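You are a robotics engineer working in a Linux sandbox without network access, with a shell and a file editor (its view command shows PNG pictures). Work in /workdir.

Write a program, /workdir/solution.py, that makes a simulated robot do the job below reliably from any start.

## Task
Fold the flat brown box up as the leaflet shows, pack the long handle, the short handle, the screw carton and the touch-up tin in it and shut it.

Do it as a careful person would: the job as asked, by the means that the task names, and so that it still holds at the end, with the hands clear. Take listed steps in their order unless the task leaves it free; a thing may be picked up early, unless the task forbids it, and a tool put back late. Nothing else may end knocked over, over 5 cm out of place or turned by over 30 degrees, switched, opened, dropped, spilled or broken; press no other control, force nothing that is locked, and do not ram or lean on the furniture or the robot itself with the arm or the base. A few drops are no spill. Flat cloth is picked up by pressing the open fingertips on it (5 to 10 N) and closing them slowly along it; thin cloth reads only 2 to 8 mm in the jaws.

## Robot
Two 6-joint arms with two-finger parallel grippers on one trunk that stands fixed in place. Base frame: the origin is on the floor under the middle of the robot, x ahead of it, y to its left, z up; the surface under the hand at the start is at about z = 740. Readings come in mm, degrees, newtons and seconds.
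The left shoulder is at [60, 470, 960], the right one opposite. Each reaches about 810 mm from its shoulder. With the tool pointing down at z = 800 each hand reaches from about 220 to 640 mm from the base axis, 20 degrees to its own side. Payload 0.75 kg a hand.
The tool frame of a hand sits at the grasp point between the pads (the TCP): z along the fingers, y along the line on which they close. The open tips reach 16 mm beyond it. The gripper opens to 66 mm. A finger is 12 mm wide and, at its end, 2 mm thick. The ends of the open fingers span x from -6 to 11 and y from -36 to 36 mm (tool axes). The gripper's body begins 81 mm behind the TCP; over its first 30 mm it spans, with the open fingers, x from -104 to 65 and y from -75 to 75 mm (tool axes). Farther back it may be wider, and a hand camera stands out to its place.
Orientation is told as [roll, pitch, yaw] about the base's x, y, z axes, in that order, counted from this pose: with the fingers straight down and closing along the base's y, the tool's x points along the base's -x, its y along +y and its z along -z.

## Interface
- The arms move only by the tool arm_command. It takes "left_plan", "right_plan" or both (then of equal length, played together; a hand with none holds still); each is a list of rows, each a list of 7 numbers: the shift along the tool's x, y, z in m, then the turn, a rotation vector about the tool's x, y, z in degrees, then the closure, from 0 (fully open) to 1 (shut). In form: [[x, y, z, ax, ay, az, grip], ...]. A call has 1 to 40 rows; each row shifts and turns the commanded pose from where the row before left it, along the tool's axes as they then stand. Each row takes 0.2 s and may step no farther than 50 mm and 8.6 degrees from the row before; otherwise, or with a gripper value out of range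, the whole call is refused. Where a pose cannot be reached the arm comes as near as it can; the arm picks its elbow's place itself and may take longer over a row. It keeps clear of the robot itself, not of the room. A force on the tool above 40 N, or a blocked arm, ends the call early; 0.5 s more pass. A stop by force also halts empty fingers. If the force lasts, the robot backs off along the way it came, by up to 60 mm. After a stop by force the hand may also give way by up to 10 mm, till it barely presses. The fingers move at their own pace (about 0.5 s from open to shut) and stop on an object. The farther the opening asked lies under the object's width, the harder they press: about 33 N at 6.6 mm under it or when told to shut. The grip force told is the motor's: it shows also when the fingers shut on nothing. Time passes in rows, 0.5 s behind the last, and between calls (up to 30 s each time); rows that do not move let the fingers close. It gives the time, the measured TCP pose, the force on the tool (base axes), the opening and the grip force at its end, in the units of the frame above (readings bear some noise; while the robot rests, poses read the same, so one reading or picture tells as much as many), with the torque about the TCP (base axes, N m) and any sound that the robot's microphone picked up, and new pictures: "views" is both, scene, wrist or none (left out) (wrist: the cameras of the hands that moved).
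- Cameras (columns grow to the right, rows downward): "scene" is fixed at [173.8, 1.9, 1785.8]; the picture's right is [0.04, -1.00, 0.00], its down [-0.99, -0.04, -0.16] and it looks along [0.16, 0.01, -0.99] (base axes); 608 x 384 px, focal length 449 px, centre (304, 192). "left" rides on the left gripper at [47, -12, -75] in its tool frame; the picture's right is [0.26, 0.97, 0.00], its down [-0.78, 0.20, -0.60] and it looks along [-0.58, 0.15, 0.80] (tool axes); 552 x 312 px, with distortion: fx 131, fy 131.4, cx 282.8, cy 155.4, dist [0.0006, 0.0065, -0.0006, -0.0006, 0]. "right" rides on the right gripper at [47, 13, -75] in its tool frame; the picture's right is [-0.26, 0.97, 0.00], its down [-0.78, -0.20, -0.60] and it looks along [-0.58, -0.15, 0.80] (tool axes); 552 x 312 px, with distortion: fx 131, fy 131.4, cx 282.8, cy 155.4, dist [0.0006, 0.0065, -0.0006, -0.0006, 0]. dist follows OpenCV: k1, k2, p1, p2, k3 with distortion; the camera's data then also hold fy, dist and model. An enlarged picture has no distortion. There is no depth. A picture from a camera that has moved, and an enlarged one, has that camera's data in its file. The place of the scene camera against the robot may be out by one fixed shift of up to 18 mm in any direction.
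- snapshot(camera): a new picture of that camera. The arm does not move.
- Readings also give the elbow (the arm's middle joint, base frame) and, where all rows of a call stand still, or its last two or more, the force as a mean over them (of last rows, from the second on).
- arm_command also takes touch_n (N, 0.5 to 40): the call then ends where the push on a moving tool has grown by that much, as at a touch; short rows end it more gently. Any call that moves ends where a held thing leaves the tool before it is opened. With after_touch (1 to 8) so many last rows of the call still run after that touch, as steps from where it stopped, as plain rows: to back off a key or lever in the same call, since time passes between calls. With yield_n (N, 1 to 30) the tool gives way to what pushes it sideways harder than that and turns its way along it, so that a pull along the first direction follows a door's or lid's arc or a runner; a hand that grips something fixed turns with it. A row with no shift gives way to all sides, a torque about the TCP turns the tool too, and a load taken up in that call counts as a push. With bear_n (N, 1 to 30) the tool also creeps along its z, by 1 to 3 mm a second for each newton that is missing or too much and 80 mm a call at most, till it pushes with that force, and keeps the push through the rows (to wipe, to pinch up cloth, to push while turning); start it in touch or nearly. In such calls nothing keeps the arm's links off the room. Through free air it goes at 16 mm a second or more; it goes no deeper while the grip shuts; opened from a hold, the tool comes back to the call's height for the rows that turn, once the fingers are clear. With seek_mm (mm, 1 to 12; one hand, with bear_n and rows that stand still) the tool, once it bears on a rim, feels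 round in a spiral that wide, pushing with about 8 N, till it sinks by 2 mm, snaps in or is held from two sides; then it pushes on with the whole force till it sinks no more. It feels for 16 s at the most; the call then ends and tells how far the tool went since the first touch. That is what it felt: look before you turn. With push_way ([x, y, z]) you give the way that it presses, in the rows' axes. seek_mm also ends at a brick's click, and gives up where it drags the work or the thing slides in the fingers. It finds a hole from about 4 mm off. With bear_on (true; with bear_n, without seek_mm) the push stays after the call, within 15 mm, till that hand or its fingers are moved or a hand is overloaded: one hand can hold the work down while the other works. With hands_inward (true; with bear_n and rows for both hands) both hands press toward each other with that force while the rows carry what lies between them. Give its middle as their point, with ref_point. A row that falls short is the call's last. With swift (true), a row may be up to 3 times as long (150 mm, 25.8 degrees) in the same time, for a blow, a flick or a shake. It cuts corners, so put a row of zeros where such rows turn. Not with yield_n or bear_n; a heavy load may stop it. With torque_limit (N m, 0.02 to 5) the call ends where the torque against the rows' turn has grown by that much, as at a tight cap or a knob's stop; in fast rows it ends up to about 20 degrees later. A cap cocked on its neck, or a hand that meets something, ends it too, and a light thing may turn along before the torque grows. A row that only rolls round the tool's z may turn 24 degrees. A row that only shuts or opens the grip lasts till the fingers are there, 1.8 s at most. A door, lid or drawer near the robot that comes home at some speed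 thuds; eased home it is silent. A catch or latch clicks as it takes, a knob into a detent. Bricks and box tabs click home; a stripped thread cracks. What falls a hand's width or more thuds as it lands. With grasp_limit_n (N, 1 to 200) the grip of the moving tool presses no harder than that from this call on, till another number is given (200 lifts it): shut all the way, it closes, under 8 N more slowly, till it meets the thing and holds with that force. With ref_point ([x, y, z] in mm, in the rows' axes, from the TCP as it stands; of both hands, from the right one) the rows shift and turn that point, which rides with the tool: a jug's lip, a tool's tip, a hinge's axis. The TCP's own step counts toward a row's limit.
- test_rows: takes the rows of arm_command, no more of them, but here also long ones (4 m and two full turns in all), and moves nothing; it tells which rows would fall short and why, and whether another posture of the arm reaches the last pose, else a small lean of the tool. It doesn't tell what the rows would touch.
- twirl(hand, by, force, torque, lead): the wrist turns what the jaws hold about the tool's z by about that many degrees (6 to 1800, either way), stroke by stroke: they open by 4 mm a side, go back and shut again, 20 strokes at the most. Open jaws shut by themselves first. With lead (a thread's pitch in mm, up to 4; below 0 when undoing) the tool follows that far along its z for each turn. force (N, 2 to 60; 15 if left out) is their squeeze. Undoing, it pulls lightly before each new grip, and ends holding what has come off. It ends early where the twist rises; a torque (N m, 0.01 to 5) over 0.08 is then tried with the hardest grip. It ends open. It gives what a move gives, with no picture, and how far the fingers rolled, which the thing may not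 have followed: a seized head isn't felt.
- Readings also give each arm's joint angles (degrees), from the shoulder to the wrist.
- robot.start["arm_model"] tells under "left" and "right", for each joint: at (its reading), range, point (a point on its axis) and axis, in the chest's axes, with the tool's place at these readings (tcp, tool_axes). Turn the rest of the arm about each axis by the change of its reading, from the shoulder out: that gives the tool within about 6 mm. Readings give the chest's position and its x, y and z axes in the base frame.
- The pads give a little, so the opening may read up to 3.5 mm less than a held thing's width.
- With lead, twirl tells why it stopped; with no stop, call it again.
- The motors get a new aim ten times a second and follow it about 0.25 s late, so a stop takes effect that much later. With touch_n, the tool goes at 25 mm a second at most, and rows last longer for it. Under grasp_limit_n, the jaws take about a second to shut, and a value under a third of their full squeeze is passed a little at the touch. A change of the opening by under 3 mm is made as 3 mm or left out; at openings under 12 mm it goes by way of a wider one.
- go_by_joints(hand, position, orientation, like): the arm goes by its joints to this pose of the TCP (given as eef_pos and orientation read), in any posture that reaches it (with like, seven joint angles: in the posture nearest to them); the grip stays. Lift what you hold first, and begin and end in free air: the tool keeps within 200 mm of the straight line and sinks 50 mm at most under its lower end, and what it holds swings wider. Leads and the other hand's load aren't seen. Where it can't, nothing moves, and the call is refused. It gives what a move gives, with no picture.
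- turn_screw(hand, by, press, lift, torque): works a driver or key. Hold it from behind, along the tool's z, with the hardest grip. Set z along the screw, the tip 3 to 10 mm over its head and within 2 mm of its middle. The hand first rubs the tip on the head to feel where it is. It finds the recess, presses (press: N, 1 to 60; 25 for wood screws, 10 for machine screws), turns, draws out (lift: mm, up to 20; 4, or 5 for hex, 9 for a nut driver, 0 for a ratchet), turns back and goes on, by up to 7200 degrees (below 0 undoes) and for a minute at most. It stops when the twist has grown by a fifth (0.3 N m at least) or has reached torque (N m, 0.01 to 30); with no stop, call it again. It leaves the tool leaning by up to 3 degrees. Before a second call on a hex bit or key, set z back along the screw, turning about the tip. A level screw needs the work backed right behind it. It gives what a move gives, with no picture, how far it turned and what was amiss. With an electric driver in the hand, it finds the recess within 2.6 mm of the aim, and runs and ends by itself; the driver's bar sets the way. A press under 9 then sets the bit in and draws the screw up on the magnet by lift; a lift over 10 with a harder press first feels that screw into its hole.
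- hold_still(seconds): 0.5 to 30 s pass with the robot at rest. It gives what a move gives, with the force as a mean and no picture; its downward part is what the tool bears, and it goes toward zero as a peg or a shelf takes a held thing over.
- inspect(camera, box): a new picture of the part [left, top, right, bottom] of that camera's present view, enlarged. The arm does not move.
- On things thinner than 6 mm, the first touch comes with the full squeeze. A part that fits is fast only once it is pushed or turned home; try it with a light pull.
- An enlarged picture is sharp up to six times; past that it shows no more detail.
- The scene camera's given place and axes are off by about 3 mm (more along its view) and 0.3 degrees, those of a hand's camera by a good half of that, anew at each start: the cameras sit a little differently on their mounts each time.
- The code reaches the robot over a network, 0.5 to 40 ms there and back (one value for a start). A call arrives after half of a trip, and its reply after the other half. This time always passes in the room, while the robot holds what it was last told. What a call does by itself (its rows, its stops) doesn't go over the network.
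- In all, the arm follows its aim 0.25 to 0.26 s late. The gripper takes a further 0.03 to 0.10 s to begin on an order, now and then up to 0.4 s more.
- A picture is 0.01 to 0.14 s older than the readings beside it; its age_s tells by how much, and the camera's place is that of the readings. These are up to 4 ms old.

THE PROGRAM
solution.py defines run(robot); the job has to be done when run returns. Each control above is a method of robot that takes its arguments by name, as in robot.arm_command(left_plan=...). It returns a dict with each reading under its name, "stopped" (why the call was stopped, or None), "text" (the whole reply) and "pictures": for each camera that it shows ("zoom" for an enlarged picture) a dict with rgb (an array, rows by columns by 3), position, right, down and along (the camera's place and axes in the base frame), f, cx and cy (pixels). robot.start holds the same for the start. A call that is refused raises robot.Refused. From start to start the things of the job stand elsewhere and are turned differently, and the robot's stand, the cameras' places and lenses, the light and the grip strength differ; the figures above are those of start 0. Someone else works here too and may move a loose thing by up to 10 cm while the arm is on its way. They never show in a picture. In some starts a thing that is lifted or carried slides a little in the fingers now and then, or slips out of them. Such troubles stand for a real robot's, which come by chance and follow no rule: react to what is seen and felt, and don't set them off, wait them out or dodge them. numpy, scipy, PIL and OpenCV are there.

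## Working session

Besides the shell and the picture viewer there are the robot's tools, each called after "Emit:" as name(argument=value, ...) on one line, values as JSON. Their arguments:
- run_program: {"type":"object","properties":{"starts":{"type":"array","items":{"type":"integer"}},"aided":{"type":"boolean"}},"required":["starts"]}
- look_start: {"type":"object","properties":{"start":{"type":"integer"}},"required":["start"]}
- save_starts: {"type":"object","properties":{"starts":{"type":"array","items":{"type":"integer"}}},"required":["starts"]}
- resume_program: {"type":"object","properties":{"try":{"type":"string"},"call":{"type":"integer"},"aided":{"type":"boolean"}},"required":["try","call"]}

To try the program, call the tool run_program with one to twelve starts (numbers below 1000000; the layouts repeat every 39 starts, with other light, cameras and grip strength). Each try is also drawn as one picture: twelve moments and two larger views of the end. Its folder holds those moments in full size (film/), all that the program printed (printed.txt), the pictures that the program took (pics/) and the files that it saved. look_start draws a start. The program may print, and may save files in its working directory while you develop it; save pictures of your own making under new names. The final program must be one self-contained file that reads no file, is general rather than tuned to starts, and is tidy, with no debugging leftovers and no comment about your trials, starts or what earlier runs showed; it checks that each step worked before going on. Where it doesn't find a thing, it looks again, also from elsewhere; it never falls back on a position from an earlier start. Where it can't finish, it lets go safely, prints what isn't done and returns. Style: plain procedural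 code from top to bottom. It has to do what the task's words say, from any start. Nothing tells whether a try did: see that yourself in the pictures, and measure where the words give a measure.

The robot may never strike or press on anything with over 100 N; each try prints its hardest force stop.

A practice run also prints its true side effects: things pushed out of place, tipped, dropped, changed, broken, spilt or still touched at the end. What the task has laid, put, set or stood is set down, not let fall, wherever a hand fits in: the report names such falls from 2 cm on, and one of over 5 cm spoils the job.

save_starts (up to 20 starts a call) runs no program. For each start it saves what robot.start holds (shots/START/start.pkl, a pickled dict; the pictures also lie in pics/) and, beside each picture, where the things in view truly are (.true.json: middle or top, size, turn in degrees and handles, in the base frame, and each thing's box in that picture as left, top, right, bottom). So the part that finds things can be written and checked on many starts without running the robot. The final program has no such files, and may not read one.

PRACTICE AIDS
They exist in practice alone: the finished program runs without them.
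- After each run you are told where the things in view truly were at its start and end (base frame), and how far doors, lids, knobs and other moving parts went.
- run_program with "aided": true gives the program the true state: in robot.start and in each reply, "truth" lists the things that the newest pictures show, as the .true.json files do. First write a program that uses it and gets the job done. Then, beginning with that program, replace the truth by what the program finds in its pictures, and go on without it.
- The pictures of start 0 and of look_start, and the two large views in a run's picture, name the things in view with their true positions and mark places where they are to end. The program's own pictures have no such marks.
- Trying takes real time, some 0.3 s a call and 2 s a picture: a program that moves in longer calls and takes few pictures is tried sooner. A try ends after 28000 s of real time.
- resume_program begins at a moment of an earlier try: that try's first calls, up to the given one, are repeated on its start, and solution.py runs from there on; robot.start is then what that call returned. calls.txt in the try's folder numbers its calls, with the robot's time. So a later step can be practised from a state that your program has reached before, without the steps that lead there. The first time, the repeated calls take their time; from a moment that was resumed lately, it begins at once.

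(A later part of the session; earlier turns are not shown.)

Emit:
run_program(starts=[276,861,2081,939,2014,2009,2072,2063,2093,2042,2010,2050], aided=true)

```text
start 276: the program ran to its end; ended at 968 s after 402 calls; force stops 0; side effects: none; picture: runs/118_start276/film.png
truly, at the start (base frame, mm): flat brown box middle [390.0, 8.0, 741.0], turned -2.0 degrees; long handle middle [390.0, -291.0, 748.0], turned 86.0 degrees; flat brown box inside top [390.0, 10.0, 743.0], turned -2.0 degrees; short handle middle [464.0, -269.0, 748.0], turned -97.0 degrees; screw carton middle [571.0, -197.0, 750.0], turned -23.0 degrees; touch-up tin middle [543.0, -325.0, 751.0], turned 74.0 degrees; flat brown box left side middle [264.0, 12.0, 741.0], turned to 0.0 degrees (shut 90.0, open 0.0); flat brown box front wall middle [386.0, -108.0, 741.0], turned to -0.0 degrees (shut 90.0, open 0.0); flat brown box back wall middle [393.0, 124.0, 741.0], turned to -0.0 degrees (shut 90.0, open 0.0); flat brown box left front ear middle [260.0, -105.0, 741.0], turned to -0.0 degrees (shut 90.0, open 0.0); flat brown box wall top middle [385.0, -135.0, 741.0], turned to -0.0 degrees (shut 90.0, open 0.0); flat brown box left back ear middle [268.0, 127.0, 741.0], turned to 0.0 degrees (shut 90.0, open 0.0); flat brown box inner wall middle [384.0, -162.0, 741.0], turned to 0.0 degrees (shut 90.0, open 0.0); flat brown box right side middle [515.0, 4.0, 741.0], turned to 0.0 degrees (shut 90.0, open 0.0); flat brown box right front ear middle [511.0, -113.0, 741.0], turned to -0.0 degrees (shut 90.0, open 0.0); flat brown box right back ear middle [519.0, 119.0, 741.0], turned to 0.0 degrees (shut 90.0, open 0.0)
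truly, at the end (base frame, mm): flat brown box middle [392.0, -65.0, 741.0], turned -2.0 degrees; flat brown box inside top [392.0, -63.0, 743.0], turned -2.0 degrees; flat brown box wall top middle [389.0, -153.0, 790.0], turned to 82.1 degrees (shut 90.0, open 0.0); flat brown box front wall middle [389.0, -157.0, 766.0], turned to 89.5 degrees (shut 90.0, open 0.0); flat brown box inner wall middle [389.0, -150.0, 767.0], turned to 97.0 degrees (shut 90.0, open 0.0); flat brown box lid flap middle [389.0, -145.0, 768.0], turned to 87.2 degrees (shut 90.0, open 0.0); flat brown box lid middle [392.0, -58.0, 788.0], turned to 92.6 degrees (shut 90.0, open 0.0); flat brown box right lid wing middle [487.0, -64.0, 770.0], turned to 98.1 degrees (shut 90.0, open 0.0); flat brown box right side middle [494.0, -68.0, 766.0], turned to 89.6 degrees (shut 90.0, open 0.0); flat brown box left lid wing middle [296.0, -58.0, 770.0], turned to 93.2 degrees (shut 90.0, open 0.0); flat brown box left side middle [291.0, -61.0, 766.0], turned to 91.5 degrees (shut 90.0, open 0.0); flat brown box back wall middle [395.0, 28.0, 766.0], turned to 88.1 degrees (shut 90.0, open 0.0); flat brown box left back ear middle [321.0, 23.0, 765.0], turned to 96.7 degrees (shut 90.0, open 0.0); flat brown box right back ear middle [470.0, 18.0, 766.0], turned to 94.9 degrees (shut 90.0, open 0.0); leaflet middle [741.0, -51.0, 873.0], turned -92.0 degrees
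truly, parts that move: flat brown box left side turns from 90 (shut) to 0 (open) degrees: 0 at the start, 0 to 149.2 on the way, 91.5 at the end; flat brown box front wall turns from 90 (shut) to 0 (open) degrees: -0 at the start, -0 to 90.6 on the way, 89.5 at the end; flat brown box back wall turns from 90 (shut) to 0 (open) degrees: -0 at the start, -2.9 to 90.8 on the way, 88.1 at the end; flat brown box left front ear turns from 90 (shut) to 0 (open) degrees: -0 at the start, -29.5 to 155.5 on the way, 89.6 at the end; flat brown box wall top turns from 90 (shut) to 0 (open) degrees: -0 at the start, -0 to 85.5 on the way, 82.1 at the end; flat brown box left back ear turns from 90 (shut) to 0 (open) degrees: 0 at the start, -29.8 to 172 on the way, 96.7 at the end; flat brown box inner wall turns from 90 (shut) to 0 (open) degrees: 0 at the start, 0 to 110.8 on the way, 97 at the end; flat brown box right side turns from 90 (shut) to 0 (open) degrees: 0 at the start, 0 to 146.2 on the way, 89.6 at the end

start 861: the program ran to its end; ended at 980 s after 403 calls; force stops 0; side effects: none; picture: runs/118_start861/film.png
truly, at the start (base frame, mm): flat brown box middle [390.0, 8.0, 741.0], turned -2.0 degrees; long handle middle [390.0, -291.0, 748.0], turned 86.0 degrees; flat brown box inside top [390.0, 10.0, 743.0], turned -2.0 degrees; short handle middle [464.0, -269.0, 748.0], turned -97.0 degrees; screw carton middle [571.0, -197.0, 750.0], turned -23.0 degrees; touch-up tin middle [543.0, -325.0, 751.0], turned 74.0 degrees; flat brown box left side middle [264.0, 12.0, 741.0], turned to 0.0 degrees (shut 90.0, open 0.0); flat brown box inner wall middle [384.0, -162.0, 741.0], turned to 0.0 degrees (shut 90.0, open 0.0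); flat brown box left front ear middle [260.0, -105.0, 741.0], turned to -0.0 degrees (shut 90.0, open 0.0); flat brown box wall top middle [385.0, -135.0, 741.0], turned to -0.0 degrees (shut 90.0, open 0.0); flat brown box left back ear middle [268.0, 127.0, 741.0], turned to 0.0 degrees (shut 90.0, open 0.0); flat brown box front wall middle [386.0, -108.0, 741.0], turned to -0.0 degrees (shut 90.0, open 0.0); flat brown box back wall middle [393.0, 124.0, 741.0], turned to -0.0 degrees (shut 90.0, open 0.0); flat brown box right front ear middle [511.0, -113.0, 741.0], turned to -0.0 degrees (shut 90.0, open 0.0); flat brown box right side middle [515.0, 4.0, 741.0], turned to 0.0 degrees (shut 90.0, open 0.0); flat brown box left lid wing middle [281.0, 241.0, 741.0], turned to 0.0 degrees (shut 90.0, open 0.0)
truly, at the end (base frame, mm): flat brown box middle [389.0, -54.0, 741.0], turned 1.0 degrees; flat brown box inside top [389.0, -52.0, 743.0], turned 1.0 degrees; short handle middle [360.0, -53.0, 751.0], turned 1.0 degrees; flat brown box wall top middle [390.0, -143.0, 790.0], turned to 84.4 degrees (shut 90.0, open 0.0); flat brown box lid flap middle [390.0, -135.0, 771.0], turned to 87.7 degrees (shut 90.0, open 0.0); flat brown box front wall middle [390.0, -146.0, 766.0], turned to 89.4 degrees (shut 90.0, open 0.0); flat brown box inner wall middle [390.0, -139.0, 767.0], turned to 94.7 degrees (shut 90.0, open 0.0); flat brown box right front ear middle [462.0, -142.0, 766.0], turned to 89.6 degrees (shut 90.0, open 0.0); flat brown box lid middle [389.0, -47.0, 790.0], turned to 91.9 degrees (shut 90.0, open 0.0); flat brown box right lid wing middle [483.0, -50.0, 771.0], turned to 98.0 degrees (shut 90.0, open 0.0); flat brown box left lid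 wing middle [293.0, -52.0, 771.0], turned to 93.1 degrees (shut 90.0, open 0.0); flat brown box left side middle [288.0, -55.0, 766.0], turned to 91.5 degrees (shut 90.0, open 0.0); flat brown box right side middle [491.0, -53.0, 766.0], turned to 89.6 degrees (shut 90.0, open 0.0); flat brown box back wall middle [388.0, 38.0, 766.0], turned to 87.8 degrees (shut 90.0, open 0.0); flat brown box right back ear middle [463.0, 33.0, 766.0], turned to 93.3 degrees (shut 90.0, open 0.0); flat brown box left back ear middle [314.0, 31.0, 765.0], turned to 94.4 degrees (shut 90.0, open 0.0)
truly, parts that move: flat brown box left side turns from 90 (shut) to 0 (open) degrees: 0 at the start, 0 to 148.4 on the way, 91.5 at the end; flat brown box inner wall turns from 90 (shut) to 0 (open) degrees: 0 at the start, 0 to 111.4 on the way, 94.7 at the end; flat brown box left front ear turns from 90 (shut) to 0 (open) degrees: -0 at the start, -27.8 to 156.2 on the way, 89.6 at the end; flat brown box wall top turns from 90 (shut) to 0 (open) degrees: -0 at the start, -0 to 87 on the way, 84.4 at the end; flat brown box left back ear turns from 90 (shut) to 0 (open) degrees: 0 at the start, -27.9 to 172 on the way, 94.4 at the end; flat brown box front wall turns from 90 (shut) to 0 (open) degrees: -0 at the start, -0 to 90.6 on the way, 89.4 at the end; flat brown box back wall turns from 90 (shut) to 0 (open) degrees: -0 at the start, -6 to 90.7 on the way, 87.8 at the end; flat brown box right front ear turns from 90 (shut) to 0 (open) degrees: -0 at the start, -19.5 to 148.5 on the way, 89.6 at the end

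start 2081: the program ran to its end; ended at 1115 s after 460 calls; force stops 0; side effects: none; picture: runs/118_start2081/film.png
truly, at the start (base frame, mm): flat brown box middle [427.0, 132.0, 741.0], turned 13.0 degrees; long handle middle [391.0, -121.0, 748.0], turned -158.0 degrees; flat brown box inside top [427.0, 134.0, 743.0], turned 13.0 degrees; short handle middle [552.0, -302.0, 748.0], turned 86.0 degrees; screw carton middle [518.0, -125.0, 750.0], turned 33.0 degrees; touch-up tin middle [609.0, -47.0, 751.0], turned -70.0 degrees; flat brown box left front ear middle [332.0, -11.0, 741.0], turned to -0.0 degrees (shut 90.0, open 0.0); flat brown box left side middle [305.0, 103.0, 741.0], turned to 0.0 degrees (shut 90.0, open 0.0); flat brown box inner wall middle [467.0, -33.0, 741.0], turned to -0.0 degrees (shut 90.0, open 0.0); flat brown box wall top middle [461.0, -7.0, 741.0], turned to -0.0 degrees (shut 90.0, open 0.0); flat brown box left back ear middle [279.0, 215.0, 741.0], turned to 0.0 degrees (shut 90.0, open 0.0); flat brown box front wall middle [454.0, 20.0, 741.0], turned to -0.0 degrees (shut 90.0, open 0.0); flat brown box back wall middle [401.0, 245.0, 741.0], turned to -0.0 degrees (shut 90.0, open 0.0); flat brown box right side middle [550.0, 162.0, 741.0], turned to 0.0 degrees (shut 90.0, open 0.0); flat brown box left lid wing middle [262.0, 329.0, 741.0], turned to 0.0 degrees (shut 90.0, open 0.0); flat brown box lid middle [375.0, 353.0, 741.0], turned to 0.0 degrees (shut 90.0, open 0.0)
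truly, at the end (base frame, mm): flat brown box middle [420.0, -71.0, 741.0], turned -2.0 degrees; long handle middle [420.0, -20.0, 751.0], turned 177.0 degrees; flat brown box inside top [420.0, -70.0, 743.0], turned -2.0 degrees; flat brown box wall top middle [416.0, -160.0, 790.0], turned to 80.9 degrees (shut 90.0, open 0.0); flat brown box front wall middle [416.0, -163.0, 766.0], turned to 89.5 degrees (shut 90.0, open 0.0); flat brown box lid flap middle [417.0, -152.0, 769.0], turned to 87.6 degrees (shut 90.0, open 0.0); flat brown box inner wall middle [417.0, -156.0, 767.0], turned to 98.1 degrees (shut 90.0, open 0.0); flat brown box lid middle [421.0, -65.0, 789.0], turned to 92.2 degrees (shut 90.0, open 0.0); flat brown box left lid wing middle [324.0, -64.0, 771.0], turned to 92.7 degrees (shut 90.0, open 0.0); flat brown box right lid wing middle [515.0, -72.0, 771.0], turned to 98.2 degrees (shut 90.0, open 0.0); flat brown box left side middle [319.0, -67.0, 766.0], turned to 91.4 degrees (shut 90.0, open 0.0); flat brown box right side middle [522.0, -76.0, 766.0], turned to 89.6 degrees (shut 90.0, open 0.0); flat brown box back wall middle [424.0, 21.0, 766.0], turned to 87.9 degrees (shut 90.0, open 0.0); flat brown box left back ear middle [350.0, 17.0, 765.0], turned to 95.6 degrees (shut 90.0, open 0.0); flat brown box right back ear middle [499.0, 12.0, 766.0], turned to 94.0 degrees (shut 90.0, open 0.0); leaflet middle [778.0, 153.0, 873.0], turned -85.0 degrees
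truly, parts that move: flat brown box left front ear turns from 90 (shut) to 0 (open) degrees: -0 at the start, -25.7 to 158.8 on the way, 89.6 at the end; flat brown box left side turns from 90 (shut) to 0 (open) degrees: 0 at the start, 0 to 147.5 on the way, 91.4 at the end; flat brown box inner wall turns from 90 (shut) to 0 (open) degrees: -0 at the start, -0 to 110.9 on the way, 98.1 at the end; flat brown box wall top turns from 90 (shut) to 0 (open) degrees: -0 at the start, -0 to 86.6 on the way, 80.9 at the end; flat brown box left back ear turns from 90 (shut) to 0 (open) degrees: 0 at the start, -26 to 172 on the way, 95.6 at the end; flat brown box front wall turns from 90 (shut) to 0 (open) degrees: -0 at the start, -0 to 90.6 on the way, 89.5 at the end; flat brown box back wall turns from 90 (shut) to 0 (open) degrees: -0 at the start, -0.9 to 90.7 on the way, 87.9 at the end; flat brown box right side turns from 90 (shut) to 0 (open) degrees: 0 at the start, 0 to 145 on the way, 89.6 at the end

start 939: the program ran to its end; ended at 982 s after 408 calls; force stops 0; side effects: none; picture: runs/118_start939/film.png
truly, at the start (base frame, mm): flat brown box middle [390.0, 8.0, 741.0], turned -2.0 degrees; long handle middle [390.0, -291.0, 748.0], turned 86.0 degrees; flat brown box inside top [390.0, 10.0, 743.0], turned -2.0 degrees; short handle middle [464.0, -269.0, 748.0], turned -97.0 degrees; screw carton middle [571.0, -197.0, 750.0], turned -23.0 degrees; touch-up tin middle [543.0, -325.0, 751.0], turned 74.0 degrees; flat brown box left side middle [264.0, 12.0, 741.0], turned to 0.0 degrees (shut 90.0, open 0.0); flat brown box left back ear middle [268.0, 127.0, 741.0], turned to 0.0 degrees (shut 90.0, open 0.0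); flat brown box inner wall middle [384.0, -162.0, 741.0], turned to 0.0 degrees (shut 90.0, open 0.0); flat brown box back wall middle [393.0, 124.0, 741.0], turned to -0.0 degrees (shut 90.0, open 0.0); flat brown box left front ear middle [260.0, -105.0, 741.0], turned to -0.0 degrees (shut 90.0, open 0.0); flat brown box wall top middle [385.0, -135.0, 741.0], turned to -0.0 degrees (shut 90.0, open 0.0); flat brown box front wall middle [386.0, -108.0, 741.0], turned to -0.0 degrees (shut 90.0, open 0.0); flat brown box left lid wing middle [281.0, 241.0, 741.0], turned to 0.0 degrees (shut 90.0, open 0.0); flat brown box lid middle [397.0, 234.0, 741.0], turned to 0.0 degrees (shut 90.0, open 0.0); flat brown box right side middle [515.0, 4.0, 741.0], turned to 0.0 degrees (shut 90.0, open 0.0)
truly, at the end (base frame, mm): flat brown box middle [392.0, -49.0, 741.0], turned -2.0 degrees; flat brown box inside top [392.0, -48.0, 743.0], turned -2.0 degrees; flat brown box wall top middle [390.0, -138.0, 790.0], turned to 87.0 degrees (shut 90.0, open 0.0); flat brown box front wall middle [390.0, -141.0, 766.0], turned to 89.4 degrees (shut 90.0, open 0.0); flat brown box inner wall middle [390.0, -134.0, 766.0], turned to 92.2 degrees (shut 90.0, open 0.0); flat brown box lid flap middle [390.0, -130.0, 763.0], turned to 87.8 degrees (shut 90.0, open 0.0); flat brown box lid middle [392.0, -44.0, 786.0], turned to 92.4 degrees (shut 90.0, open 0.0); flat brown box right lid wing middle [487.0, -50.0, 768.0], turned to 98.1 degrees (shut 90.0, open 0.0); flat brown box right side middle [494.0, -52.0, 766.0], turned to 89.5 degrees (shut 90.0, open 0.0); flat brown box left lid wing middle [296.0, -44.0, 767.0], turned to 93.0 degrees (shut 90.0, open 0.0);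 flat brown box left side middle [291.0, -46.0, 766.0], turned to 91.6 degrees (shut 90.0, open 0.0); flat brown box back wall middle [395.0, 42.0, 766.0], turned to 89.8 degrees (shut 90.0, open 0.0); flat brown box left back ear middle [321.0, 40.0, 765.0], turned to 92.9 degrees (shut 90.0, open 0.0); flat brown box right back ear middle [470.0, 36.0, 766.0], turned to 91.2 degrees (shut 90.0, open 0.0); leaflet middle [741.0, -51.0, 873.0], turned -92.0 degrees
truly, parts that move: flat brown box left side turns from 90 (shut) to 0 (open) degrees: 0 at the start, 0 to 149 on the way, 91.6 at the end; flat brown box left back ear turns from 90 (shut) to 0 (open) degrees: 0 at the start, -29.4 to 172 on the way, 92.9 at the end; flat brown box inner wall turns from 90 (shut) to 0 (open) degrees: 0 at the start, 0 to 110 on the way, 92.2 at the end; flat brown box back wall turns from 90 (shut) to 0 (open) degrees: -0 at the start, -1.6 to 90.7 on the way, 89.8 at the end; flat brown box left front ear turns from 90 (shut) to 0 (open) degrees: -0 at the start, -29.1 to 157.9 on the way, 89.6 at the end; flat brown box wall top turns from 90 (shut) to 0 (open) degrees: -0 at the start, -0 to 94.2 on the way, 87 at the end; flat brown box front wall turns from 90 (shut) to 0 (open) degrees: -0 at the start, -0 to 90.6 on the way, 89.4 at the end; flat brown box left lid wing turns from 90 (shut) to 0 (open) degrees: 0 at the start, -0.1 to 172 on the way, 93 at the end

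start 2014: the program ran to its end; ended at 1101 s after 466 calls; force stops 0; side effects: none; picture: runs/118_start2014/film.png
truly, at the start (base frame, mm): flat brown box middle [417.0, 227.0, 741.0], turned -16.0 degrees; long handle middle [321.0, -147.0, 748.0], turned 75.0 degrees; flat brown box inside top [417.0, 228.0, 743.0], turned -16.0 degrees; short handle middle [445.0, -88.0, 748.0], turned -141.0 degrees; screw carton middle [577.0, -134.0, 750.0], turned -175.0 degrees; touch-up tin middle [428.0, -287.0, 751.0], turned 18.0 degrees; flat brown box left front ear middle [264.0, 148.0, 741.0], turned to -0.0 degrees (shut 90.0, open 0.0); flat brown box wall top middle [378.0, 89.0, 741.0], turned to -0.0 degrees (shut 90.0, open 0.0); flat brown box inner wall middle [371.0, 63.0, 741.0], turned to 0.0 degrees (shut 90.0, open 0.0); flat brown box front wall middle [385.0, 115.0, 741.0], turned to -0.0 degrees (shut 90.0, open 0.0); flat brown box left side middle [296.0, 261.0, 741.0], turned to 0.0 degrees (shut 90.0, open 0.0); flat brown box right front ear middle [506.0, 80.0, 741.0], turned to -0.0 degrees (shut 90.0, open 0.0); flat brown box left back ear middle [327.0, 372.0, 741.0], turned to 0.0 degrees (shut 90.0, open 0.0); flat brown box right side middle [538.0, 193.0, 741.0], turned to 0.0 degrees (shut 90.0, open 0.0); flat brown box back wall middle [448.0, 338.0, 741.0], turned to -0.0 degrees (shut 90.0, open 0.0)
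truly, at the end (base frame, mm): flat brown box middle [400.0, -60.0, 741.0], turned -3.0 degrees; flat brown box inside top [400.0, -59.0, 743.0], turned -3.0 degrees; flat brown box wall top middle [395.0, -149.0, 790.0], turned to 83.0 degrees (shut 90.0, open 0.0); flat brown box front wall middle [395.0, -152.0, 766.0], turned to 89.4 degrees (shut 90.0, open 0.0); flat brown box lid flap middle [396.0, -141.0, 770.0], turned to 87.5 degrees (shut 90.0, open 0.0); flat brown box inner wall middle [395.0, -145.0, 767.0], turned to 96.1 degrees (shut 90.0, open 0.0); flat brown box lid middle [400.0, -54.0, 789.0], turned to 92.2 degrees (shut 90.0, open 0.0); flat brown box right lid wing middle [494.0, -62.0, 771.0], turned to 98.3 degrees (shut 90.0, open 0.0); flat brown box right side middle [501.0, -66.0, 766.0], turned to 89.6 degrees (shut 90.0, open 0.0); flat brown box left lid wing middle [304.0, -52.0, 771.0], turned to 92.9 degrees (shut 90.0, open 0.0); flat brown box left side middle [299.0, -55.0, 766.0], turned to 91.5 degrees (shut 90.0, open 0.0); flat brown box back wall middle [404.0, 32.0, 766.0], turned to 87.9 degrees (shut 90.0, open 0.0); flat brown box left back ear middle [330.0, 29.0, 765.0], turned to 95.1 degrees (shut 90.0, open 0.0); flat brown box right back ear middle [478.0, 22.0, 766.0], turned to 93.7 degrees (shut 90.0, open 0.0); leaflet middle [756.0, 146.0, 873.0], turned -83.0 degrees; packed carton middle [815.0, -302.0, 890.0], turned -95.0 degrees
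truly, parts that move: flat brown box left front ear turns from 90 (shut) to 0 (open) degrees: -0 at the start, -24.5 to 154.5 on the way, 89.6 at the end; flat brown box wall top turns from 90 (shut) to 0 (open) degrees: -0 at the start, -0.1 to 86.5 on the way, 83 at the end; flat brown box inner wall turns from 90 (shut) to 0 (open) degrees: 0 at the start, 0 to 111.5 on the way, 96.1 at the end; flat brown box front wall turns from 90 (shut) to 0 (open) degrees: -0 at the start, -0 to 90.6 on the way, 89.4 at the end; flat brown box left side turns from 90 (shut) to 0 (open) degrees: 0 at the start, 0 to 147.2 on the way, 91.5 at the end; flat brown box right front ear turns from 90 (shut) to 0 (open) degrees: -0 at the start, -24.4 to 147.2 on the way, 89.6 at the end; flat brown box left back ear turns from 90 (shut) to 0 (open) degrees: 0 at the start, -24.8 to 172 on the way, 95.1 at the end; flat brown box right side turns from 90 (shut) to 0 (open) degrees: 0 at the start, 0 to 145.2 on the way, 89.6 at the end

start 2009: the program ran to its end; ended at 1036 s after 434 calls; force stops 0; side effects: none; picture: runs/118_start2009/film.png
truly, at the start (base frame, mm): flat brown box middle [440.0, 95.0, 741.0], turned 10.0 degrees; long handle middle [456.0, -206.0, 748.0], turned -5.0 degrees; flat brown box inside top [440.0, 97.0, 743.0], turned 10.0 degrees; short handle middle [382.0, -304.0, 748.0], turned 21.0 degrees; screw carton middle [636.0, -275.0, 750.0], turned 71.0 degrees; touch-up tin middle [528.0, -325.0, 751.0], turned -154.0 degrees; flat brown box left side middle [316.0, 74.0, 741.0], turned to 0.0 degrees (shut 90.0, open 0.0); flat brown box left front ear middle [336.0, -42.0, 741.0], turned to -0.0 degrees (shut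 90.0, open 0.0); flat brown box front wall middle [460.0, -19.0, 741.0], turned to -0.0 degrees (shut 90.0, open 0.0); flat brown box wall top middle [464.0, -46.0, 741.0], turned to -0.0 degrees (shut 90.0, open 0.0); flat brown box inner wall middle [469.0, -73.0, 741.0], turned to 0.0 degrees (shut 90.0, open 0.0); flat brown box left back ear middle [297.0, 187.0, 741.0], turned to 0.0 degrees (shut 90.0, open 0.0); flat brown box back wall middle [421.0, 209.0, 741.0], turned to -0.0 degrees (shut 90.0, open 0.0); flat brown box right side middle [564.0, 116.0, 741.0], turned to 0.0 degrees (shut 90.0, open 0.0); flat brown box right front ear middle [584.0, 0.0, 741.0], turned to -0.0 degrees (shut 90.0, open 0.0); flat brown box left lid wing middle [287.0, 302.0, 741.0], turned to 0.0 degrees (shut 90.0, open 0.0)
truly, at the end (base frame, mm): flat brown box middle [424.0, -55.0, 741.0], turned -2.0 degrees; flat brown box inside top [424.0, -53.0, 743.0], turned -2.0 degrees; flat brown box wall top middle [421.0, -144.0, 790.0], turned to 83.3 degrees (shut 90.0, open 0.0); flat brown box front wall middle [421.0, -147.0, 766.0], turned to 89.4 degrees (shut 90.0, open 0.0); flat brown box lid flap middle [421.0, -136.0, 770.0], turned to 87.8 degrees (shut 90.0, open 0.0); flat brown box inner wall middle [421.0, -140.0, 767.0], turned to 95.8 degrees (shut 90.0, open 0.0); flat brown box right front ear middle [493.0, -146.0, 766.0], turned to 89.6 degrees (shut 90.0, open 0.0); flat brown box lid middle [425.0, -49.0, 789.0], turned to 92.0 degrees (shut 90.0, open 0.0); flat brown box left lid wing middle [329.0, -48.0, 771.0], turned to 93.2 degrees (shut 90.0, open 0.0); flat brown box right lid wing middle [519.0, -55.0, 771.0], turned to 97.9 degrees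 (shut 90.0, open 0.0); flat brown box left side middle [324.0, -51.0, 766.0], turned to 91.5 degrees (shut 90.0, open 0.0); flat brown box right side middle [526.0, -59.0, 766.0], turned to 89.6 degrees (shut 90.0, open 0.0); flat brown box back wall middle [428.0, 37.0, 766.0], turned to 88.0 degrees (shut 90.0, open 0.0); flat brown box left back ear middle [353.0, 33.0, 765.0], turned to 96.9 degrees (shut 90.0, open 0.0); flat brown box right back ear middle [502.0, 28.0, 766.0], turned to 94.8 degrees (shut 90.0, open 0.0); leaflet middle [750.0, 1.0, 873.0], turned -100.0 degrees
truly, parts that move: flat brown box left side turns from 90 (shut) to 0 (open) degrees: 0 at the start, 0 to 148.1 on the way, 91.5 at the end; flat brown box left front ear turns from 90 (shut) to 0 (open) degrees: -0 at the start, -27.1 to 157.3 on the way, 89.6 at the end; flat brown box front wall turns from 90 (shut) to 0 (open) degrees: -0 at the start, -0 to 90.6 on the way, 89.4 at the end; flat brown box wall top turns from 90 (shut) to 0 (open) degrees: -0 at the start, -0 to 85.8 on the way, 83.3 at the end; flat brown box inner wall turns from 90 (shut) to 0 (open) degrees: 0 at the start, 0 to 110.7 on the way, 95.8 at the end; flat brown box left back ear turns from 90 (shut) to 0 (open) degrees: 0 at the start, -27.4 to 172 on the way, 96.9 at the end; flat brown box back wall turns from 90 (shut) to 0 (open) degrees: -0 at the start, -2.8 to 90.8 on the way, 88 at the end; flat brown box right side turns from 90 (shut) to 0 (open) degrees: 0 at the start, 0 to 148 on the way, 89.6 at the end

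start 2072: the program ran to its end; ended at 1155 s after 473 calls; force stops 0; side effects: none; picture: runs/118_start2072/film.png
truly, at the start (base frame, mm): flat brown box middle [387.0, 150.0, 741.0], turned -11.0 degrees; long handle middle [363.0, -80.0, 748.0], turned 174.0 degrees; flat brown box inside top [388.0, 152.0, 743.0], turned -11.0 degrees; short handle middle [400.0, -178.0, 748.0], turned -88.0 degrees; screw carton middle [573.0, -2.0, 750.0], turned -25.0 degrees; touch-up tin middle [546.0, -143.0, 751.0], turned 180.0 degrees; flat brown box inner wall middle [356.0, -17.0, 741.0], turned to 0.0 degrees (shut 90.0, open 0.0); flat brown box wall top middle [361.0, 10.0, 741.0], turned to -0.0 degrees (shut 90.0, open 0.0); flat brown box front wall middle [366.0, 37.0, 741.0], turned to -0.0 degrees (shut 90.0, open 0.0); flat brown box left front ear middle [242.0, 58.0, 741.0], turned to -0.0 degrees (shut 90.0, open 0.0); flat brown box left side middle [264.0, 174.0, 741.0], turned to 0.0 degrees (shut 90.0, open 0.0); flat brown box right front ear middle [489.0, 12.0, 741.0], turned to -0.0 degrees (shut 90.0, open 0.0); flat brown box left back ear middle [285.0, 287.0, 741.0], turned to 0.0 degrees (shut 90.0, open 0.0); flat brown box back wall middle [409.0, 264.0, 741.0], turned to -0.0 degrees (shut 90.0, open 0.0); flat brown box right side middle [511.0, 127.0, 741.0], turned to 0.0 degrees (shut 90.0, open 0.0); flat brown box right back ear middle [532.0, 241.0, 741.0], turned to 0.0 degrees (shut 90.0, open 0.0)
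truly, at the end (base frame, mm): flat brown box middle [397.0, -68.0, 741.0], turned -3.0 degrees; flat brown box inside top [397.0, -66.0, 743.0], turned -3.0 degrees; flat brown box wall top middle [392.0, -156.0, 790.0], turned to 86.1 degrees (shut 90.0, open 0.0); flat brown box front wall middle [392.0, -159.0, 766.0], turned to 89.4 degrees (shut 90.0, open 0.0); flat brown box inner wall middle [392.0, -152.0, 766.0], turned to 93.0 degrees (shut 90.0, open 0.0); flat brown box lid flap middle [392.0, -148.0, 767.0], turned to 87.1 degrees (shut 90.0, open 0.0); flat brown box lid middle [397.0, -61.0, 788.0], turned to 92.7 degrees (shut 90.0, open 0.0); flat brown box right lid wing middle [491.0, -70.0, 770.0], turned to 97.8 degrees (shut 90.0, open 0.0); flat brown box right side middle [498.0, -74.0, 766.0], turned to 89.6 degrees (shut 90.0, open 0.0); flat brown box left lid wing middle [301.0, -58.0, 770.0], turned to 92.0 degrees (shut 90.0, open 0.0); flat brown box left side middle [296.0, -62.0, 766.0], turned to 91.5 degrees (shut 90.0, open 0.0); flat brown box back wall middle [402.0, 25.0, 766.0], turned to 88.1 degrees (shut 90.0, open 0.0); flat brown box left back ear middle [328.0, 22.0, 765.0], turned to 96.4 degrees (shut 90.0, open 0.0); flat brown box right back ear middle [477.0, 14.0, 766.0], turned to 94.8 degrees (shut 90.0, open 0.0); packed carton middle [815.0, -302.0, 890.0], turned -95.0 degrees
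truly, parts that move: flat brown box inner wall turns from 90 (shut) to 0 (open) degrees: 0 at the start, 0 to 108.4 on the way, 93 at the end; flat brown box wall top turns from 90 (shut) to 0 (open) degrees: -0 at the start, -0 to 96.5 on the way, 86.1 at the end; flat brown box front wall turns from 90 (shut) to 0 (open) degrees: -0 at the start, -0 to 90.6 on the way, 89.4 at the end; flat brown box left front ear turns from 90 (shut) to 0 (open) degrees: -0 at the start, -28.5 to 157.4 on the way, 89.6 at the end; flat brown box left side turns from 90 (shut) to 0 (open) degrees: 0 at the start, 0 to 148.8 on the way, 91.5 at the end; flat brown box right front ear turns from 90 (shut) to 0 (open) degrees: -0 at the start, -42.7 to 154.7 on the way, 89.6 at the end; flat brown box left back ear turns from 90 (shut) to 0 (open) degrees: 0 at the start, -28.7 to 172 on the way, 96.4 at the end; flat brown box back wall turns from 90 (shut) to 0 (open) degrees: -0 at the start, -4.9 to 90.8 on the way, 88.1 at the end

start 2063: the program ran to its end; ended at 1236 s after 510 calls; force stops 0; side effects: none; picture: runs/118_start2063/film.png
truly, at the start (base frame, mm): flat brown box middle [387.0, 275.0, 741.0], turned 16.0 degrees; long handle middle [433.0, -21.0, 748.0], turned -10.0 degrees; flat brown box inside top [387.0, 276.0, 743.0], turned 16.0 degrees; short handle middle [459.0, -157.0, 748.0], turned 136.0 degrees; screw carton middle [573.0, -108.0, 750.0], turned -60.0 degrees; touch-up tin middle [263.0, -241.0, 751.0], turned 63.0 degrees; flat brown box front wall middle [419.0, 163.0, 741.0], turned to -0.0 degrees (shut 90.0, open 0.0); flat brown box left side middle [266.0, 240.0, 741.0], turned to 0.0 degrees (shut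 90.0, open 0.0); flat brown box wall top middle [426.0, 137.0, 741.0], turned to -0.0 degrees (shut 90.0, open 0.0); flat brown box left front ear middle [299.0, 127.0, 741.0], turned to -0.0 degrees (shut 90.0, open 0.0); flat brown box inner wall middle [434.0, 111.0, 741.0], turned to 0.0 degrees (shut 90.0, open 0.0); flat brown box right side middle [508.0, 309.0, 741.0], turned to 0.0 degrees (shut 90.0, open 0.0); flat brown box back wall middle [356.0, 386.0, 741.0], turned to -0.0 degrees (shut 90.0, open 0.0); flat brown box right front ear middle [540.0, 196.0, 741.0], turned to -0.0 degrees (shut 90.0, open 0.0); flat brown box left back ear middle [235.0, 351.0, 741.0], turned to 0.0 degrees (shut 90.0, open 0.0); flat brown box right back ear middle [476.0, 420.0, 741.0], turned to 0.0 degrees (shut 90.0, open 0.0)
truly, at the end (base frame, mm): flat brown box middle [397.0, -51.0, 741.0], turned -1.0 degrees; flat brown box inside top [397.0, -50.0, 743.0], turned -1.0 degrees; flat brown box wall top middle [395.0, -140.0, 790.0], turned to 83.0 degrees (shut 90.0, open 0.0); flat brown box front wall middle [395.0, -143.0, 766.0], turned to 89.4 degrees (shut 90.0, open 0.0); flat brown box lid flap middle [395.0, -132.0, 769.0], turned to 87.5 degrees (shut 90.0, open 0.0); flat brown box inner wall middle [395.0, -136.0, 767.0], turned to 96.1 degrees (shut 90.0, open 0.0); flat brown box lid middle [397.0, -45.0, 789.0], turned to 92.3 degrees (shut 90.0, open 0.0); flat brown box right lid wing middle [491.0, -50.0, 770.0], turned to 98.1 degrees (shut 90.0, open 0.0); flat brown box right side middle [499.0, -54.0, 766.0], turned to 89.6 degrees (shut 90.0, open 0.0); flat brown box left lid wing middle [301.0, -46.0, 770.0], turned to 93.2 degrees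 (shut 90.0, open 0.0); flat brown box left side middle [296.0, -49.0, 766.0], turned to 91.5 degrees (shut 90.0, open 0.0); flat brown box back wall middle [399.0, 41.0, 766.0], turned to 88.1 degrees (shut 90.0, open 0.0); leaflet middle [683.0, 233.0, 873.0], turned -84.0 degrees; flat brown box left back ear middle [325.0, 36.0, 765.0], turned to 95.9 degrees (shut 90.0, open 0.0); flat brown box right back ear middle [474.0, 33.0, 766.0], turned to 95.0 degrees (shut 90.0, open 0.0); packed carton middle [765.0, -252.0, 890.0], turned -95.0 degrees
truly, parts that move: flat brown box front wall turns from 90 (shut) to 0 (open) degrees: -0 at the start, -0 to 90.6 on the way, 89.4 at the end; flat brown box left side turns from 90 (shut) to 0 (open) degrees: 0 at the start, 0 to 147.7 on the way, 91.5 at the end; flat brown box wall top turns from 90 (shut) to 0 (open) degrees: -0 at the start, -0 to 86.4 on the way, 83 at the end; flat brown box left front ear turns from 90 (shut) to 0 (open) degrees: -0 at the start, -25.9 to 157.7 on the way, 89.6 at the end; flat brown box inner wall turns from 90 (shut) to 0 (open) degrees: 0 at the start, 0 to 110.6 on the way, 96.1 at the end; flat brown box right side turns from 90 (shut) to 0 (open) degrees: 0 at the start, 0 to 143.7 on the way, 89.6 at the end; flat brown box back wall turns from 90 (shut) to 0 (open) degrees: -0 at the start, -1.2 to 90.7 on the way, 88.1 at the end; flat brown box right front ear turns from 90 (shut) to 0 (open) degrees: -0 at the start, -15.8 to 146.6 on the way, 89.6 at the end

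start 2093: the program ran to its end; ended at 1113 s after 493 calls; force stops 0; side effects: none; picture: runs/118_start2093/film.png
truly, at the start (base frame, mm): flat brown box middle [256.0, 125.0, 741.0], turned -2.0 degrees; long handle middle [452.0, -326.0, 748.0], turned -159.0 degrees; flat brown box inside top [256.0, 126.0, 743.0], turned -2.0 degrees; short handle middle [360.0, -191.0, 748.0], turned -96.0 degrees; screw carton middle [224.0, -145.0, 750.0], turned -151.0 degrees; touch-up tin middle [263.0, -356.0, 751.0], turned 106.0 degrees; flat brown box wall top middle [251.0, -18.0, 741.0], turned to -0.0 degrees (shut 90.0, open 0.0); flat brown box front wall middle [252.0, 9.0, 741.0], turned to -0.0 degrees (shut 90.0, open 0.0); flat brown box inner wall middle [250.0, -45.0, 741.0], turned to 0.0 degrees (shut 90.0, open 0.0); flat brown box right front ear middle [378.0, 3.0, 741.0], turned to -0.0 degrees (shut 90.0, open 0.0); flat brown box right side middle [382.0, 120.0, 741.0], turned to 0.0 degrees (shut 90.0, open 0.0); flat brown box back wall middle [260.0, 240.0, 741.0], turned to -0.0 degrees (shut 90.0, open 0.0); flat brown box right back ear middle [385.0, 236.0, 741.0], turned to 0.0 degrees (shut 90.0, open 0.0); packed carton middle [715.0, -352.0, 890.0], turned -95.0 degrees; flat brown box lid middle [264.0, 351.0, 741.0], turned to 0.0 degrees (shut 90.0, open 0.0); leaflet middle [654.0, 191.0, 873.0], turned -91.0 degrees
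truly, at the end (base frame, mm): flat brown box middle [398.0, -72.0, 741.0], turned -3.0 degrees; flat brown box inside top [399.0, -71.0, 743.0], turned -3.0 degrees; screw carton middle [375.0, -115.0, 753.0], turned -3.0 degrees; flat brown box wall top middle [394.0, -161.0, 790.0], turned to 81.9 degrees (shut 90.0, open 0.0); flat brown box front wall middle [394.0, -164.0, 766.0], turned to 89.5 degrees (shut 90.0, open 0.0); flat brown box inner wall middle [394.0, -157.0, 767.0], turned to 97.2 degrees (shut 90.0, open 0.0); flat brown box lid flap middle [394.0, -153.0, 763.0], turned to 87.6 degrees (shut 90.0, open 0.0); flat brown box lid middle [399.0, -67.0, 786.0], turned to 92.6 degrees (shut 90.0, open 0.0); flat brown box right lid wing middle [493.0, -75.0, 768.0], turned to 98.0 degrees (shut 90.0, open 0.0); flat brown box right side middle [500.0, -78.0, 766.0], turned to 89.6 degrees (shut 90.0, open 0.0); flat brown box left lid wing middle [303.0, -64.0, 767.0], turned to 92.6 degrees (shut 90.0, open 0.0); flat brown box left side middle [298.0, -67.0, 766.0], turned to 91.5 degrees (shut 90.0, open 0.0); leaflet middle [658.0, 190.0, 873.0], turned -92.0 degrees; flat brown box back wall middle [403.0, 19.0, 766.0], turned to 89.6 degrees (shut 90.0, open 0.0); flat brown box left back ear middle [329.0, 17.0, 765.0], turned to 96.4 degrees (shut 90.0, open 0.0); flat brown box right back ear middle [478.0, 10.0, 766.0], turned to 94.8 degrees (shut 90.0, open 0.0)
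truly, parts that move: flat brown box wall top turns from 90 (shut) to 0 (open) degrees: -0 at the start, -0 to 85.2 on the way, 81.9 at the end; flat brown box front wall turns from 90 (shut) to 0 (open) degrees: -0 at the start, -0 to 90.6 on the way, 89.5 at the end; flat brown box inner wall turns from 90 (shut) to 0 (open) degrees: 0 at the start, 0 to 110.7 on the way, 97.2 at the end; flat brown box right front ear turns from 90 (shut) to 0 (open) degrees: -0 at the start, -26.2 to 147.3 on the way, 89.6 at the end; flat brown box right side turns from 90 (shut) to 0 (open) degrees: 0 at the start, 0 to 145.8 on the way, 89.6 at the end; flat brown box back wall turns from 90 (shut) to 0 (open) degrees: -0 at the start, -4 to 90.7 on the way, 89.6 at the end; flat brown box right back ear turns from 90 (shut) to 0 (open) degrees: 0 at the start, -26.2 to 172 on the way, 94.8 at the end; flat brown box lid turns from 90 (shut) to 0 (open) degrees: 0 at the start, -1.7 to 92.6 on the way, 92.6 at the end

start 2042: the program ran to its end; ended at 1075 s after 447 calls; force stops 0; side effects: none; picture: runs/118_start2042/film.png
truly, at the start (base frame, mm): flat brown box middle [427.0, 132.0, 741.0], turned 13.0 degrees; long handle middle [391.0, -121.0, 748.0], turned -158.0 degrees; flat brown box inside top [427.0, 134.0, 743.0], turned 13.0 degrees; short handle middle [552.0, -302.0, 748.0], turned 86.0 degrees; screw carton middle [518.0, -125.0, 750.0], turned 33.0 degrees; touch-up tin middle [609.0, -47.0, 751.0], turned -70.0 degrees; flat brown box back wall middle [401.0, 245.0, 741.0], turned to -0.0 degrees (shut 90.0, open 0.0); flat brown box left side middle [305.0, 103.0, 741.0], turned to 0.0 degrees (shut 90.0, open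 0.0); flat brown box left back ear middle [279.0, 215.0, 741.0], turned to 0.0 degrees (shut 90.0, open 0.0); flat brown box front wall middle [454.0, 20.0, 741.0], turned to -0.0 degrees (shut 90.0, open 0.0); flat brown box right side middle [550.0, 161.0, 741.0], turned to 0.0 degrees (shut 90.0, open 0.0); flat brown box left front ear middle [332.0, -11.0, 741.0], turned to -0.0 degrees (shut 90.0, open 0.0); flat brown box wall top middle [461.0, -7.0, 741.0], turned to -0.0 degrees (shut 90.0, open 0.0); flat brown box right back ear middle [523.0, 274.0, 741.0], turned to 0.0 degrees (shut 90.0, open 0.0); flat brown box lid middle [375.0, 353.0, 741.0], turned to 0.0 degrees (shut 90.0, open 0.0); flat brown box inner wall middle [467.0, -33.0, 741.0], turned to -0.0 degrees (shut 90.0, open 0.0)
truly, at the end (base frame, mm): flat brown box middle [411.0, -68.0, 741.0], turned -2.0 degrees; long handle middle [415.0, -16.0, 751.0], turned 178.0 degrees; flat brown box inside top [411.0, -66.0, 743.0], turned -2.0 degrees; flat brown box wall top middle [408.0, -156.0, 790.0], turned to 85.3 degrees (shut 90.0, open 0.0); flat brown box front wall middle [407.0, -160.0, 766.0], turned to 89.4 degrees (shut 90.0, open 0.0); flat brown box lid flap middle [408.0, -148.0, 769.0], turned to 87.6 degrees (shut 90.0, open 0.0); flat brown box inner wall middle [408.0, -153.0, 766.0], turned to 93.8 degrees (shut 90.0, open 0.0); flat brown box lid middle [411.0, -61.0, 789.0], turned to 92.2 degrees (shut 90.0, open 0.0); flat brown box right lid wing middle [506.0, -68.0, 771.0], turned to 97.8 degrees (shut 90.0, open 0.0); flat brown box right side middle [513.0, -72.0, 766.0], turned to 89.6 degrees (shut 90.0, open 0.0); flat brown box left lid wing middle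 [315.0, -61.0, 771.0], turned to 93.2 degrees (shut 90.0, open 0.0); flat brown box left side middle [310.0, -64.0, 766.0], turned to 91.5 degrees (shut 90.0, open 0.0); flat brown box back wall middle [415.0, 24.0, 766.0], turned to 88.0 degrees (shut 90.0, open 0.0); flat brown box left back ear middle [341.0, 20.0, 765.0], turned to 95.9 degrees (shut 90.0, open 0.0); flat brown box right back ear middle [489.0, 15.0, 766.0], turned to 94.3 degrees (shut 90.0, open 0.0); leaflet middle [778.0, 153.0, 873.0], turned -85.0 degrees
truly, parts that move: flat brown box back wall turns from 90 (shut) to 0 (open) degrees: -0 at the start, -2.9 to 90.7 on the way, 88 at the end; flat brown box left side turns from 90 (shut) to 0 (open) degrees: 0 at the start, 0 to 147.6 on the way, 91.5 at the end; flat brown box left back ear turns from 90 (shut) to 0 (open) degrees: 0 at the start, -26.2 to 172 on the way, 95.9 at the end; flat brown box front wall turns from 90 (shut) to 0 (open) degrees: -0 at the start, -0 to 90.6 on the way, 89.4 at the end; flat brown box right side turns from 90 (shut) to 0 (open) degrees: 0 at the start, 0 to 146.1 on the way, 89.6 at the end; flat brown box left front ear turns from 90 (shut) to 0 (open) degrees: -0 at the start, -25.9 to 156 on the way, 89.6 at the end; flat brown box wall top turns from 90 (shut) to 0 (open) degrees: -0 at the start, -0 to 97.4 on the way, 85.3 at the end; flat brown box right back ear turns from 90 (shut) to 0 (open) degrees: 0 at the start, -21.9 to 172 on the way, 94.3 at the end

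start 2010: the program ran to its end; ended at 1130 s after 454 calls; force stops 0; side effects: none; picture: runs/118_start2010/film.png
truly, at the start (base frame, mm): flat brown box middle [433.0, 96.0, 741.0], turned -2.0 degrees; long handle middle [468.0, -127.0, 748.0], turned 0.0 degrees; flat brown box inside top [433.0, 98.0, 743.0], turned -2.0 degrees; short handle middle [387.0, -237.0, 748.0], turned 69.0 degrees; screw carton middle [608.0, -85.0, 750.0], turned -164.0 degrees; touch-up tin middle [466.0, -256.0, 751.0], turned -13.0 degrees; flat brown box left side middle [308.0, 101.0, 741.0], turned to 0.0 degrees (shut 90.0, open 0.0); flat brown box inner wall middle [427.0, -74.0, 741.0], turned to 0.0 degrees (shut 90.0, open 0.0); flat brown box left back ear middle [312.0, 216.0, 741.0], turned to 0.0 degrees (shut 90.0, open 0.0); flat brown box wall top middle [428.0, -47.0, 741.0], turned to -0.0 degrees (shut 90.0, open 0.0); flat brown box left front ear middle [303.0, -17.0, 741.0], turned to -0.0 degrees (shut 90.0, open 0.0); flat brown box back wall middle [438.0, 211.0, 741.0], turned to -0.0 degrees (shut 90.0, open 0.0); flat brown box front wall middle [429.0, -20.0, 741.0], turned to -0.0 degrees (shut 90.0, open 0.0); flat brown box right front ear middle [554.0, -26.0, 741.0], turned to -0.0 degrees (shut 90.0, open 0.0); flat brown box right side middle [559.0, 91.0, 741.0], turned to 0.0 degrees (shut 90.0, open 0.0); flat brown box left lid wing middle [326.0, 330.0, 741.0], turned to 0.0 degrees (shut 90.0, open 0.0)
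truly, at the end (base frame, mm): flat brown box middle [422.0, -62.0, 741.0], turned -3.0 degrees; flat brown box inside top [422.0, -60.0, 743.0], turned -3.0 degrees; flat brown box wall top middle [418.0, -151.0, 790.0], turned to 87.2 degrees (shut 90.0, open 0.0); flat brown box front wall middle [418.0, -154.0, 766.0], turned to 89.4 degrees (shut 90.0, open 0.0); flat brown box lid flap middle [418.0, -142.0, 769.0], turned to 87.4 degrees (shut 90.0, open 0.0); flat brown box inner wall middle [418.0, -147.0, 766.0], turned to 91.9 degrees (shut 90.0, open 0.0); flat brown box right front ear middle [490.0, -154.0, 766.0], turned to 89.6 degrees (shut 90.0, open 0.0); flat brown box lid middle [423.0, -56.0, 789.0], turned to 92.4 degrees (shut 90.0, open 0.0); flat brown box left lid wing middle [326.0, -54.0, 770.0], turned to 92.8 degrees (shut 90.0, open 0.0); flat brown box right lid wing middle [517.0, -63.0, 770.0], turned to 97.7 degrees (shut 90.0, open 0.0); flat brown box left side middle [321.0, -57.0, 766.0], turned to 91.2 degrees (shut 90.0, open 0.0); flat brown box right side middle [524.0, -67.0, 766.0], turned to 89.6 degrees (shut 90.0, open 0.0); flat brown box back wall middle [427.0, 30.0, 766.0], turned to 88.0 degrees (shut 90.0, open 0.0); flat brown box left back ear middle [352.0, 27.0, 765.0], turned to 95.9 degrees (shut 90.0, open 0.0); flat brown box right back ear middle [501.0, 20.0, 766.0], turned to 94.6 degrees (shut 90.0, open 0.0); leaflet middle [805.0, 102.0, 873.0], turned -94.0 degrees
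truly, parts that move: flat brown box left side turns from 90 (shut) to 0 (open) degrees: 0 at the start, 0 to 148.7 on the way, 91.2 at the end; flat brown box inner wall turns from 90 (shut) to 0 (open) degrees: 0 at the start, 0 to 109.8 on the way, 91.9 at the end; flat brown box left back ear turns from 90 (shut) to 0 (open) degrees: 0 at the start, -28.3 to 172 on the way, 95.9 at the end; flat brown box wall top turns from 90 (shut) to 0 (open) degrees: -0 at the start, -0 to 97.8 on the way, 87.2 at the end; flat brown box left front ear turns from 90 (shut) to 0 (open) degrees: -0 at the start, -28.1 to 158.5 on the way, 89.6 at the end; flat brown box back wall turns from 90 (shut) to 0 (open) degrees: -0 at the start, -8.5 to 90.7 on the way, 88 at the end; flat brown box front wall turns from 90 (shut) to 0 (open) degrees: -0 at the start, -0 to 90.6 on the way, 89.4 at the end; flat brown box right front ear turns from 90 (shut) to 0 (open) degrees: -0 at the start, -25.5 to 145.2 on the way, 89.6 at the end

start 2050: the program ran to its end; ended at 1058 s after 447 calls; force stops 0; side effects: none; picture: runs/118_start2050/film.png
truly, at the start (base frame, mm): flat brown box middle [398.0, 112.0, 741.0], turned -11.0 degrees; long handle middle [334.0, -201.0, 748.0], turned 12.0 degrees; flat brown box inside top [399.0, 114.0, 743.0], turned -11.0 degrees; short handle middle [373.0, -352.0, 748.0], turned 112.0 degrees; screw carton middle [521.0, -135.0, 750.0], turned 172.0 degrees; touch-up tin middle [475.0, -231.0, 751.0], turned 43.0 degrees; flat brown box left side middle [275.0, 136.0, 741.0], turned to 0.0 degrees (shut 90.0, open 0.0); flat brown box front wall middle [377.0, -1.0, 741.0], turned to -0.0 degrees (shut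 90.0, open 0.0); flat brown box left front ear middle [253.0, 20.0, 741.0], turned to -0.0 degrees (shut 90.0, open 0.0); flat brown box wall top middle [372.0, -28.0, 741.0], turned to -0.0 degrees (shut 90.0, open 0.0); flat brown box inner wall middle [367.0, -55.0, 741.0], turned to 0.0 degrees (shut 90.0, open 0.0); flat brown box back wall middle [420.0, 226.0, 741.0], turned to -0.0 degrees (shut 90.0, open 0.0); flat brown box left back ear middle [296.0, 249.0, 741.0], turned to 0.0 degrees (shut 90.0, open 0.0); flat brown box right side middle [522.0, 89.0, 741.0], turned to 0.0 degrees (shut 90.0, open 0.0); flat brown box right front ear middle [500.0, -26.0, 741.0], turned to -0.0 degrees (shut 90.0, open 0.0); flat brown box right back ear middle [543.0, 203.0, 741.0], turned to 0.0 degrees (shut 90.0, open 0.0)
truly, at the end (base frame, mm): flat brown box middle [406.0, -69.0, 741.0], turned -2.0 degrees; flat brown box inside top [406.0, -67.0, 743.0], turned -2.0 degrees; touch-up tin middle [461.0, -95.0, 754.0], turned 42.0 degrees; flat brown box wall top middle [403.0, -157.0, 790.0], turned to 82.1 degrees (shut 90.0, open 0.0); flat brown box front wall middle [403.0, -160.0, 766.0], turned to 89.5 degrees (shut 90.0, open 0.0); flat brown box lid flap middle [403.0, -149.0, 769.0], turned to 87.8 degrees (shut 90.0, open 0.0); flat brown box inner wall middle [403.0, -153.0, 767.0], turned to 96.9 degrees (shut 90.0, open 0.0); flat brown box lid middle [406.0, -62.0, 789.0], turned to 92.0 degrees (shut 90.0, open 0.0); flat brown box right lid wing middle [500.0, -69.0, 771.0], turned to 98.0 degrees (shut 90.0, open 0.0); flat brown box right side middle [507.0, -72.0, 766.0], turned to 89.6 degrees (shut 90.0, open 0.0); flat brown box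 left lid wing middle [310.0, -62.0, 771.0], turned to 93.4 degrees (shut 90.0, open 0.0); flat brown box left side middle [305.0, -65.0, 766.0], turned to 90.3 degrees (shut 90.0, open 0.0); flat brown box back wall middle [409.0, 24.0, 766.0], turned to 88.1 degrees (shut 90.0, open 0.0); flat brown box left back ear middle [334.0, 19.0, 765.0], turned to 95.9 degrees (shut 90.0, open 0.0); flat brown box right back ear middle [484.0, 14.0, 766.0], turned to 95.6 degrees (shut 90.0, open 0.0); leaflet middle [696.0, 66.0, 873.0], turned -82.0 degrees
truly, parts that move: flat brown box left side turns from 90 (shut) to 0 (open) degrees: 0 at the start, 0 to 146.6 on the way, 90.3 at the end; flat brown box front wall turns from 90 (shut) to 0 (open) degrees: -0 at the start, -0 to 90.6 on the way, 89.5 at the end; flat brown box left front ear turns from 90 (shut) to 0 (open) degrees: -0 at the start, -23.3 to 156.7 on the way, 89.6 at the end; flat brown box wall top turns from 90 (shut) to 0 (open) degrees: -0 at the start, -0 to 86.8 on the way, 82.1 at the end; flat brown box inner wall turns from 90 (shut) to 0 (open) degrees: 0 at the start, 0 to 110.7 on the way, 96.9 at the end; flat brown box back wall turns from 90 (shut) to 0 (open) degrees: -0 at the start, -0 to 90.7 on the way, 88.1 at the end; flat brown box left back ear turns from 90 (shut) to 0 (open) degrees: 0 at the start, -23.6 to 172 on the way, 95.9 at the end; flat brown box right side turns from 90 (shut) to 0 (open) degrees: 0 at the start, -0.1 to 149.5 on the way, 89.6 at the end
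```

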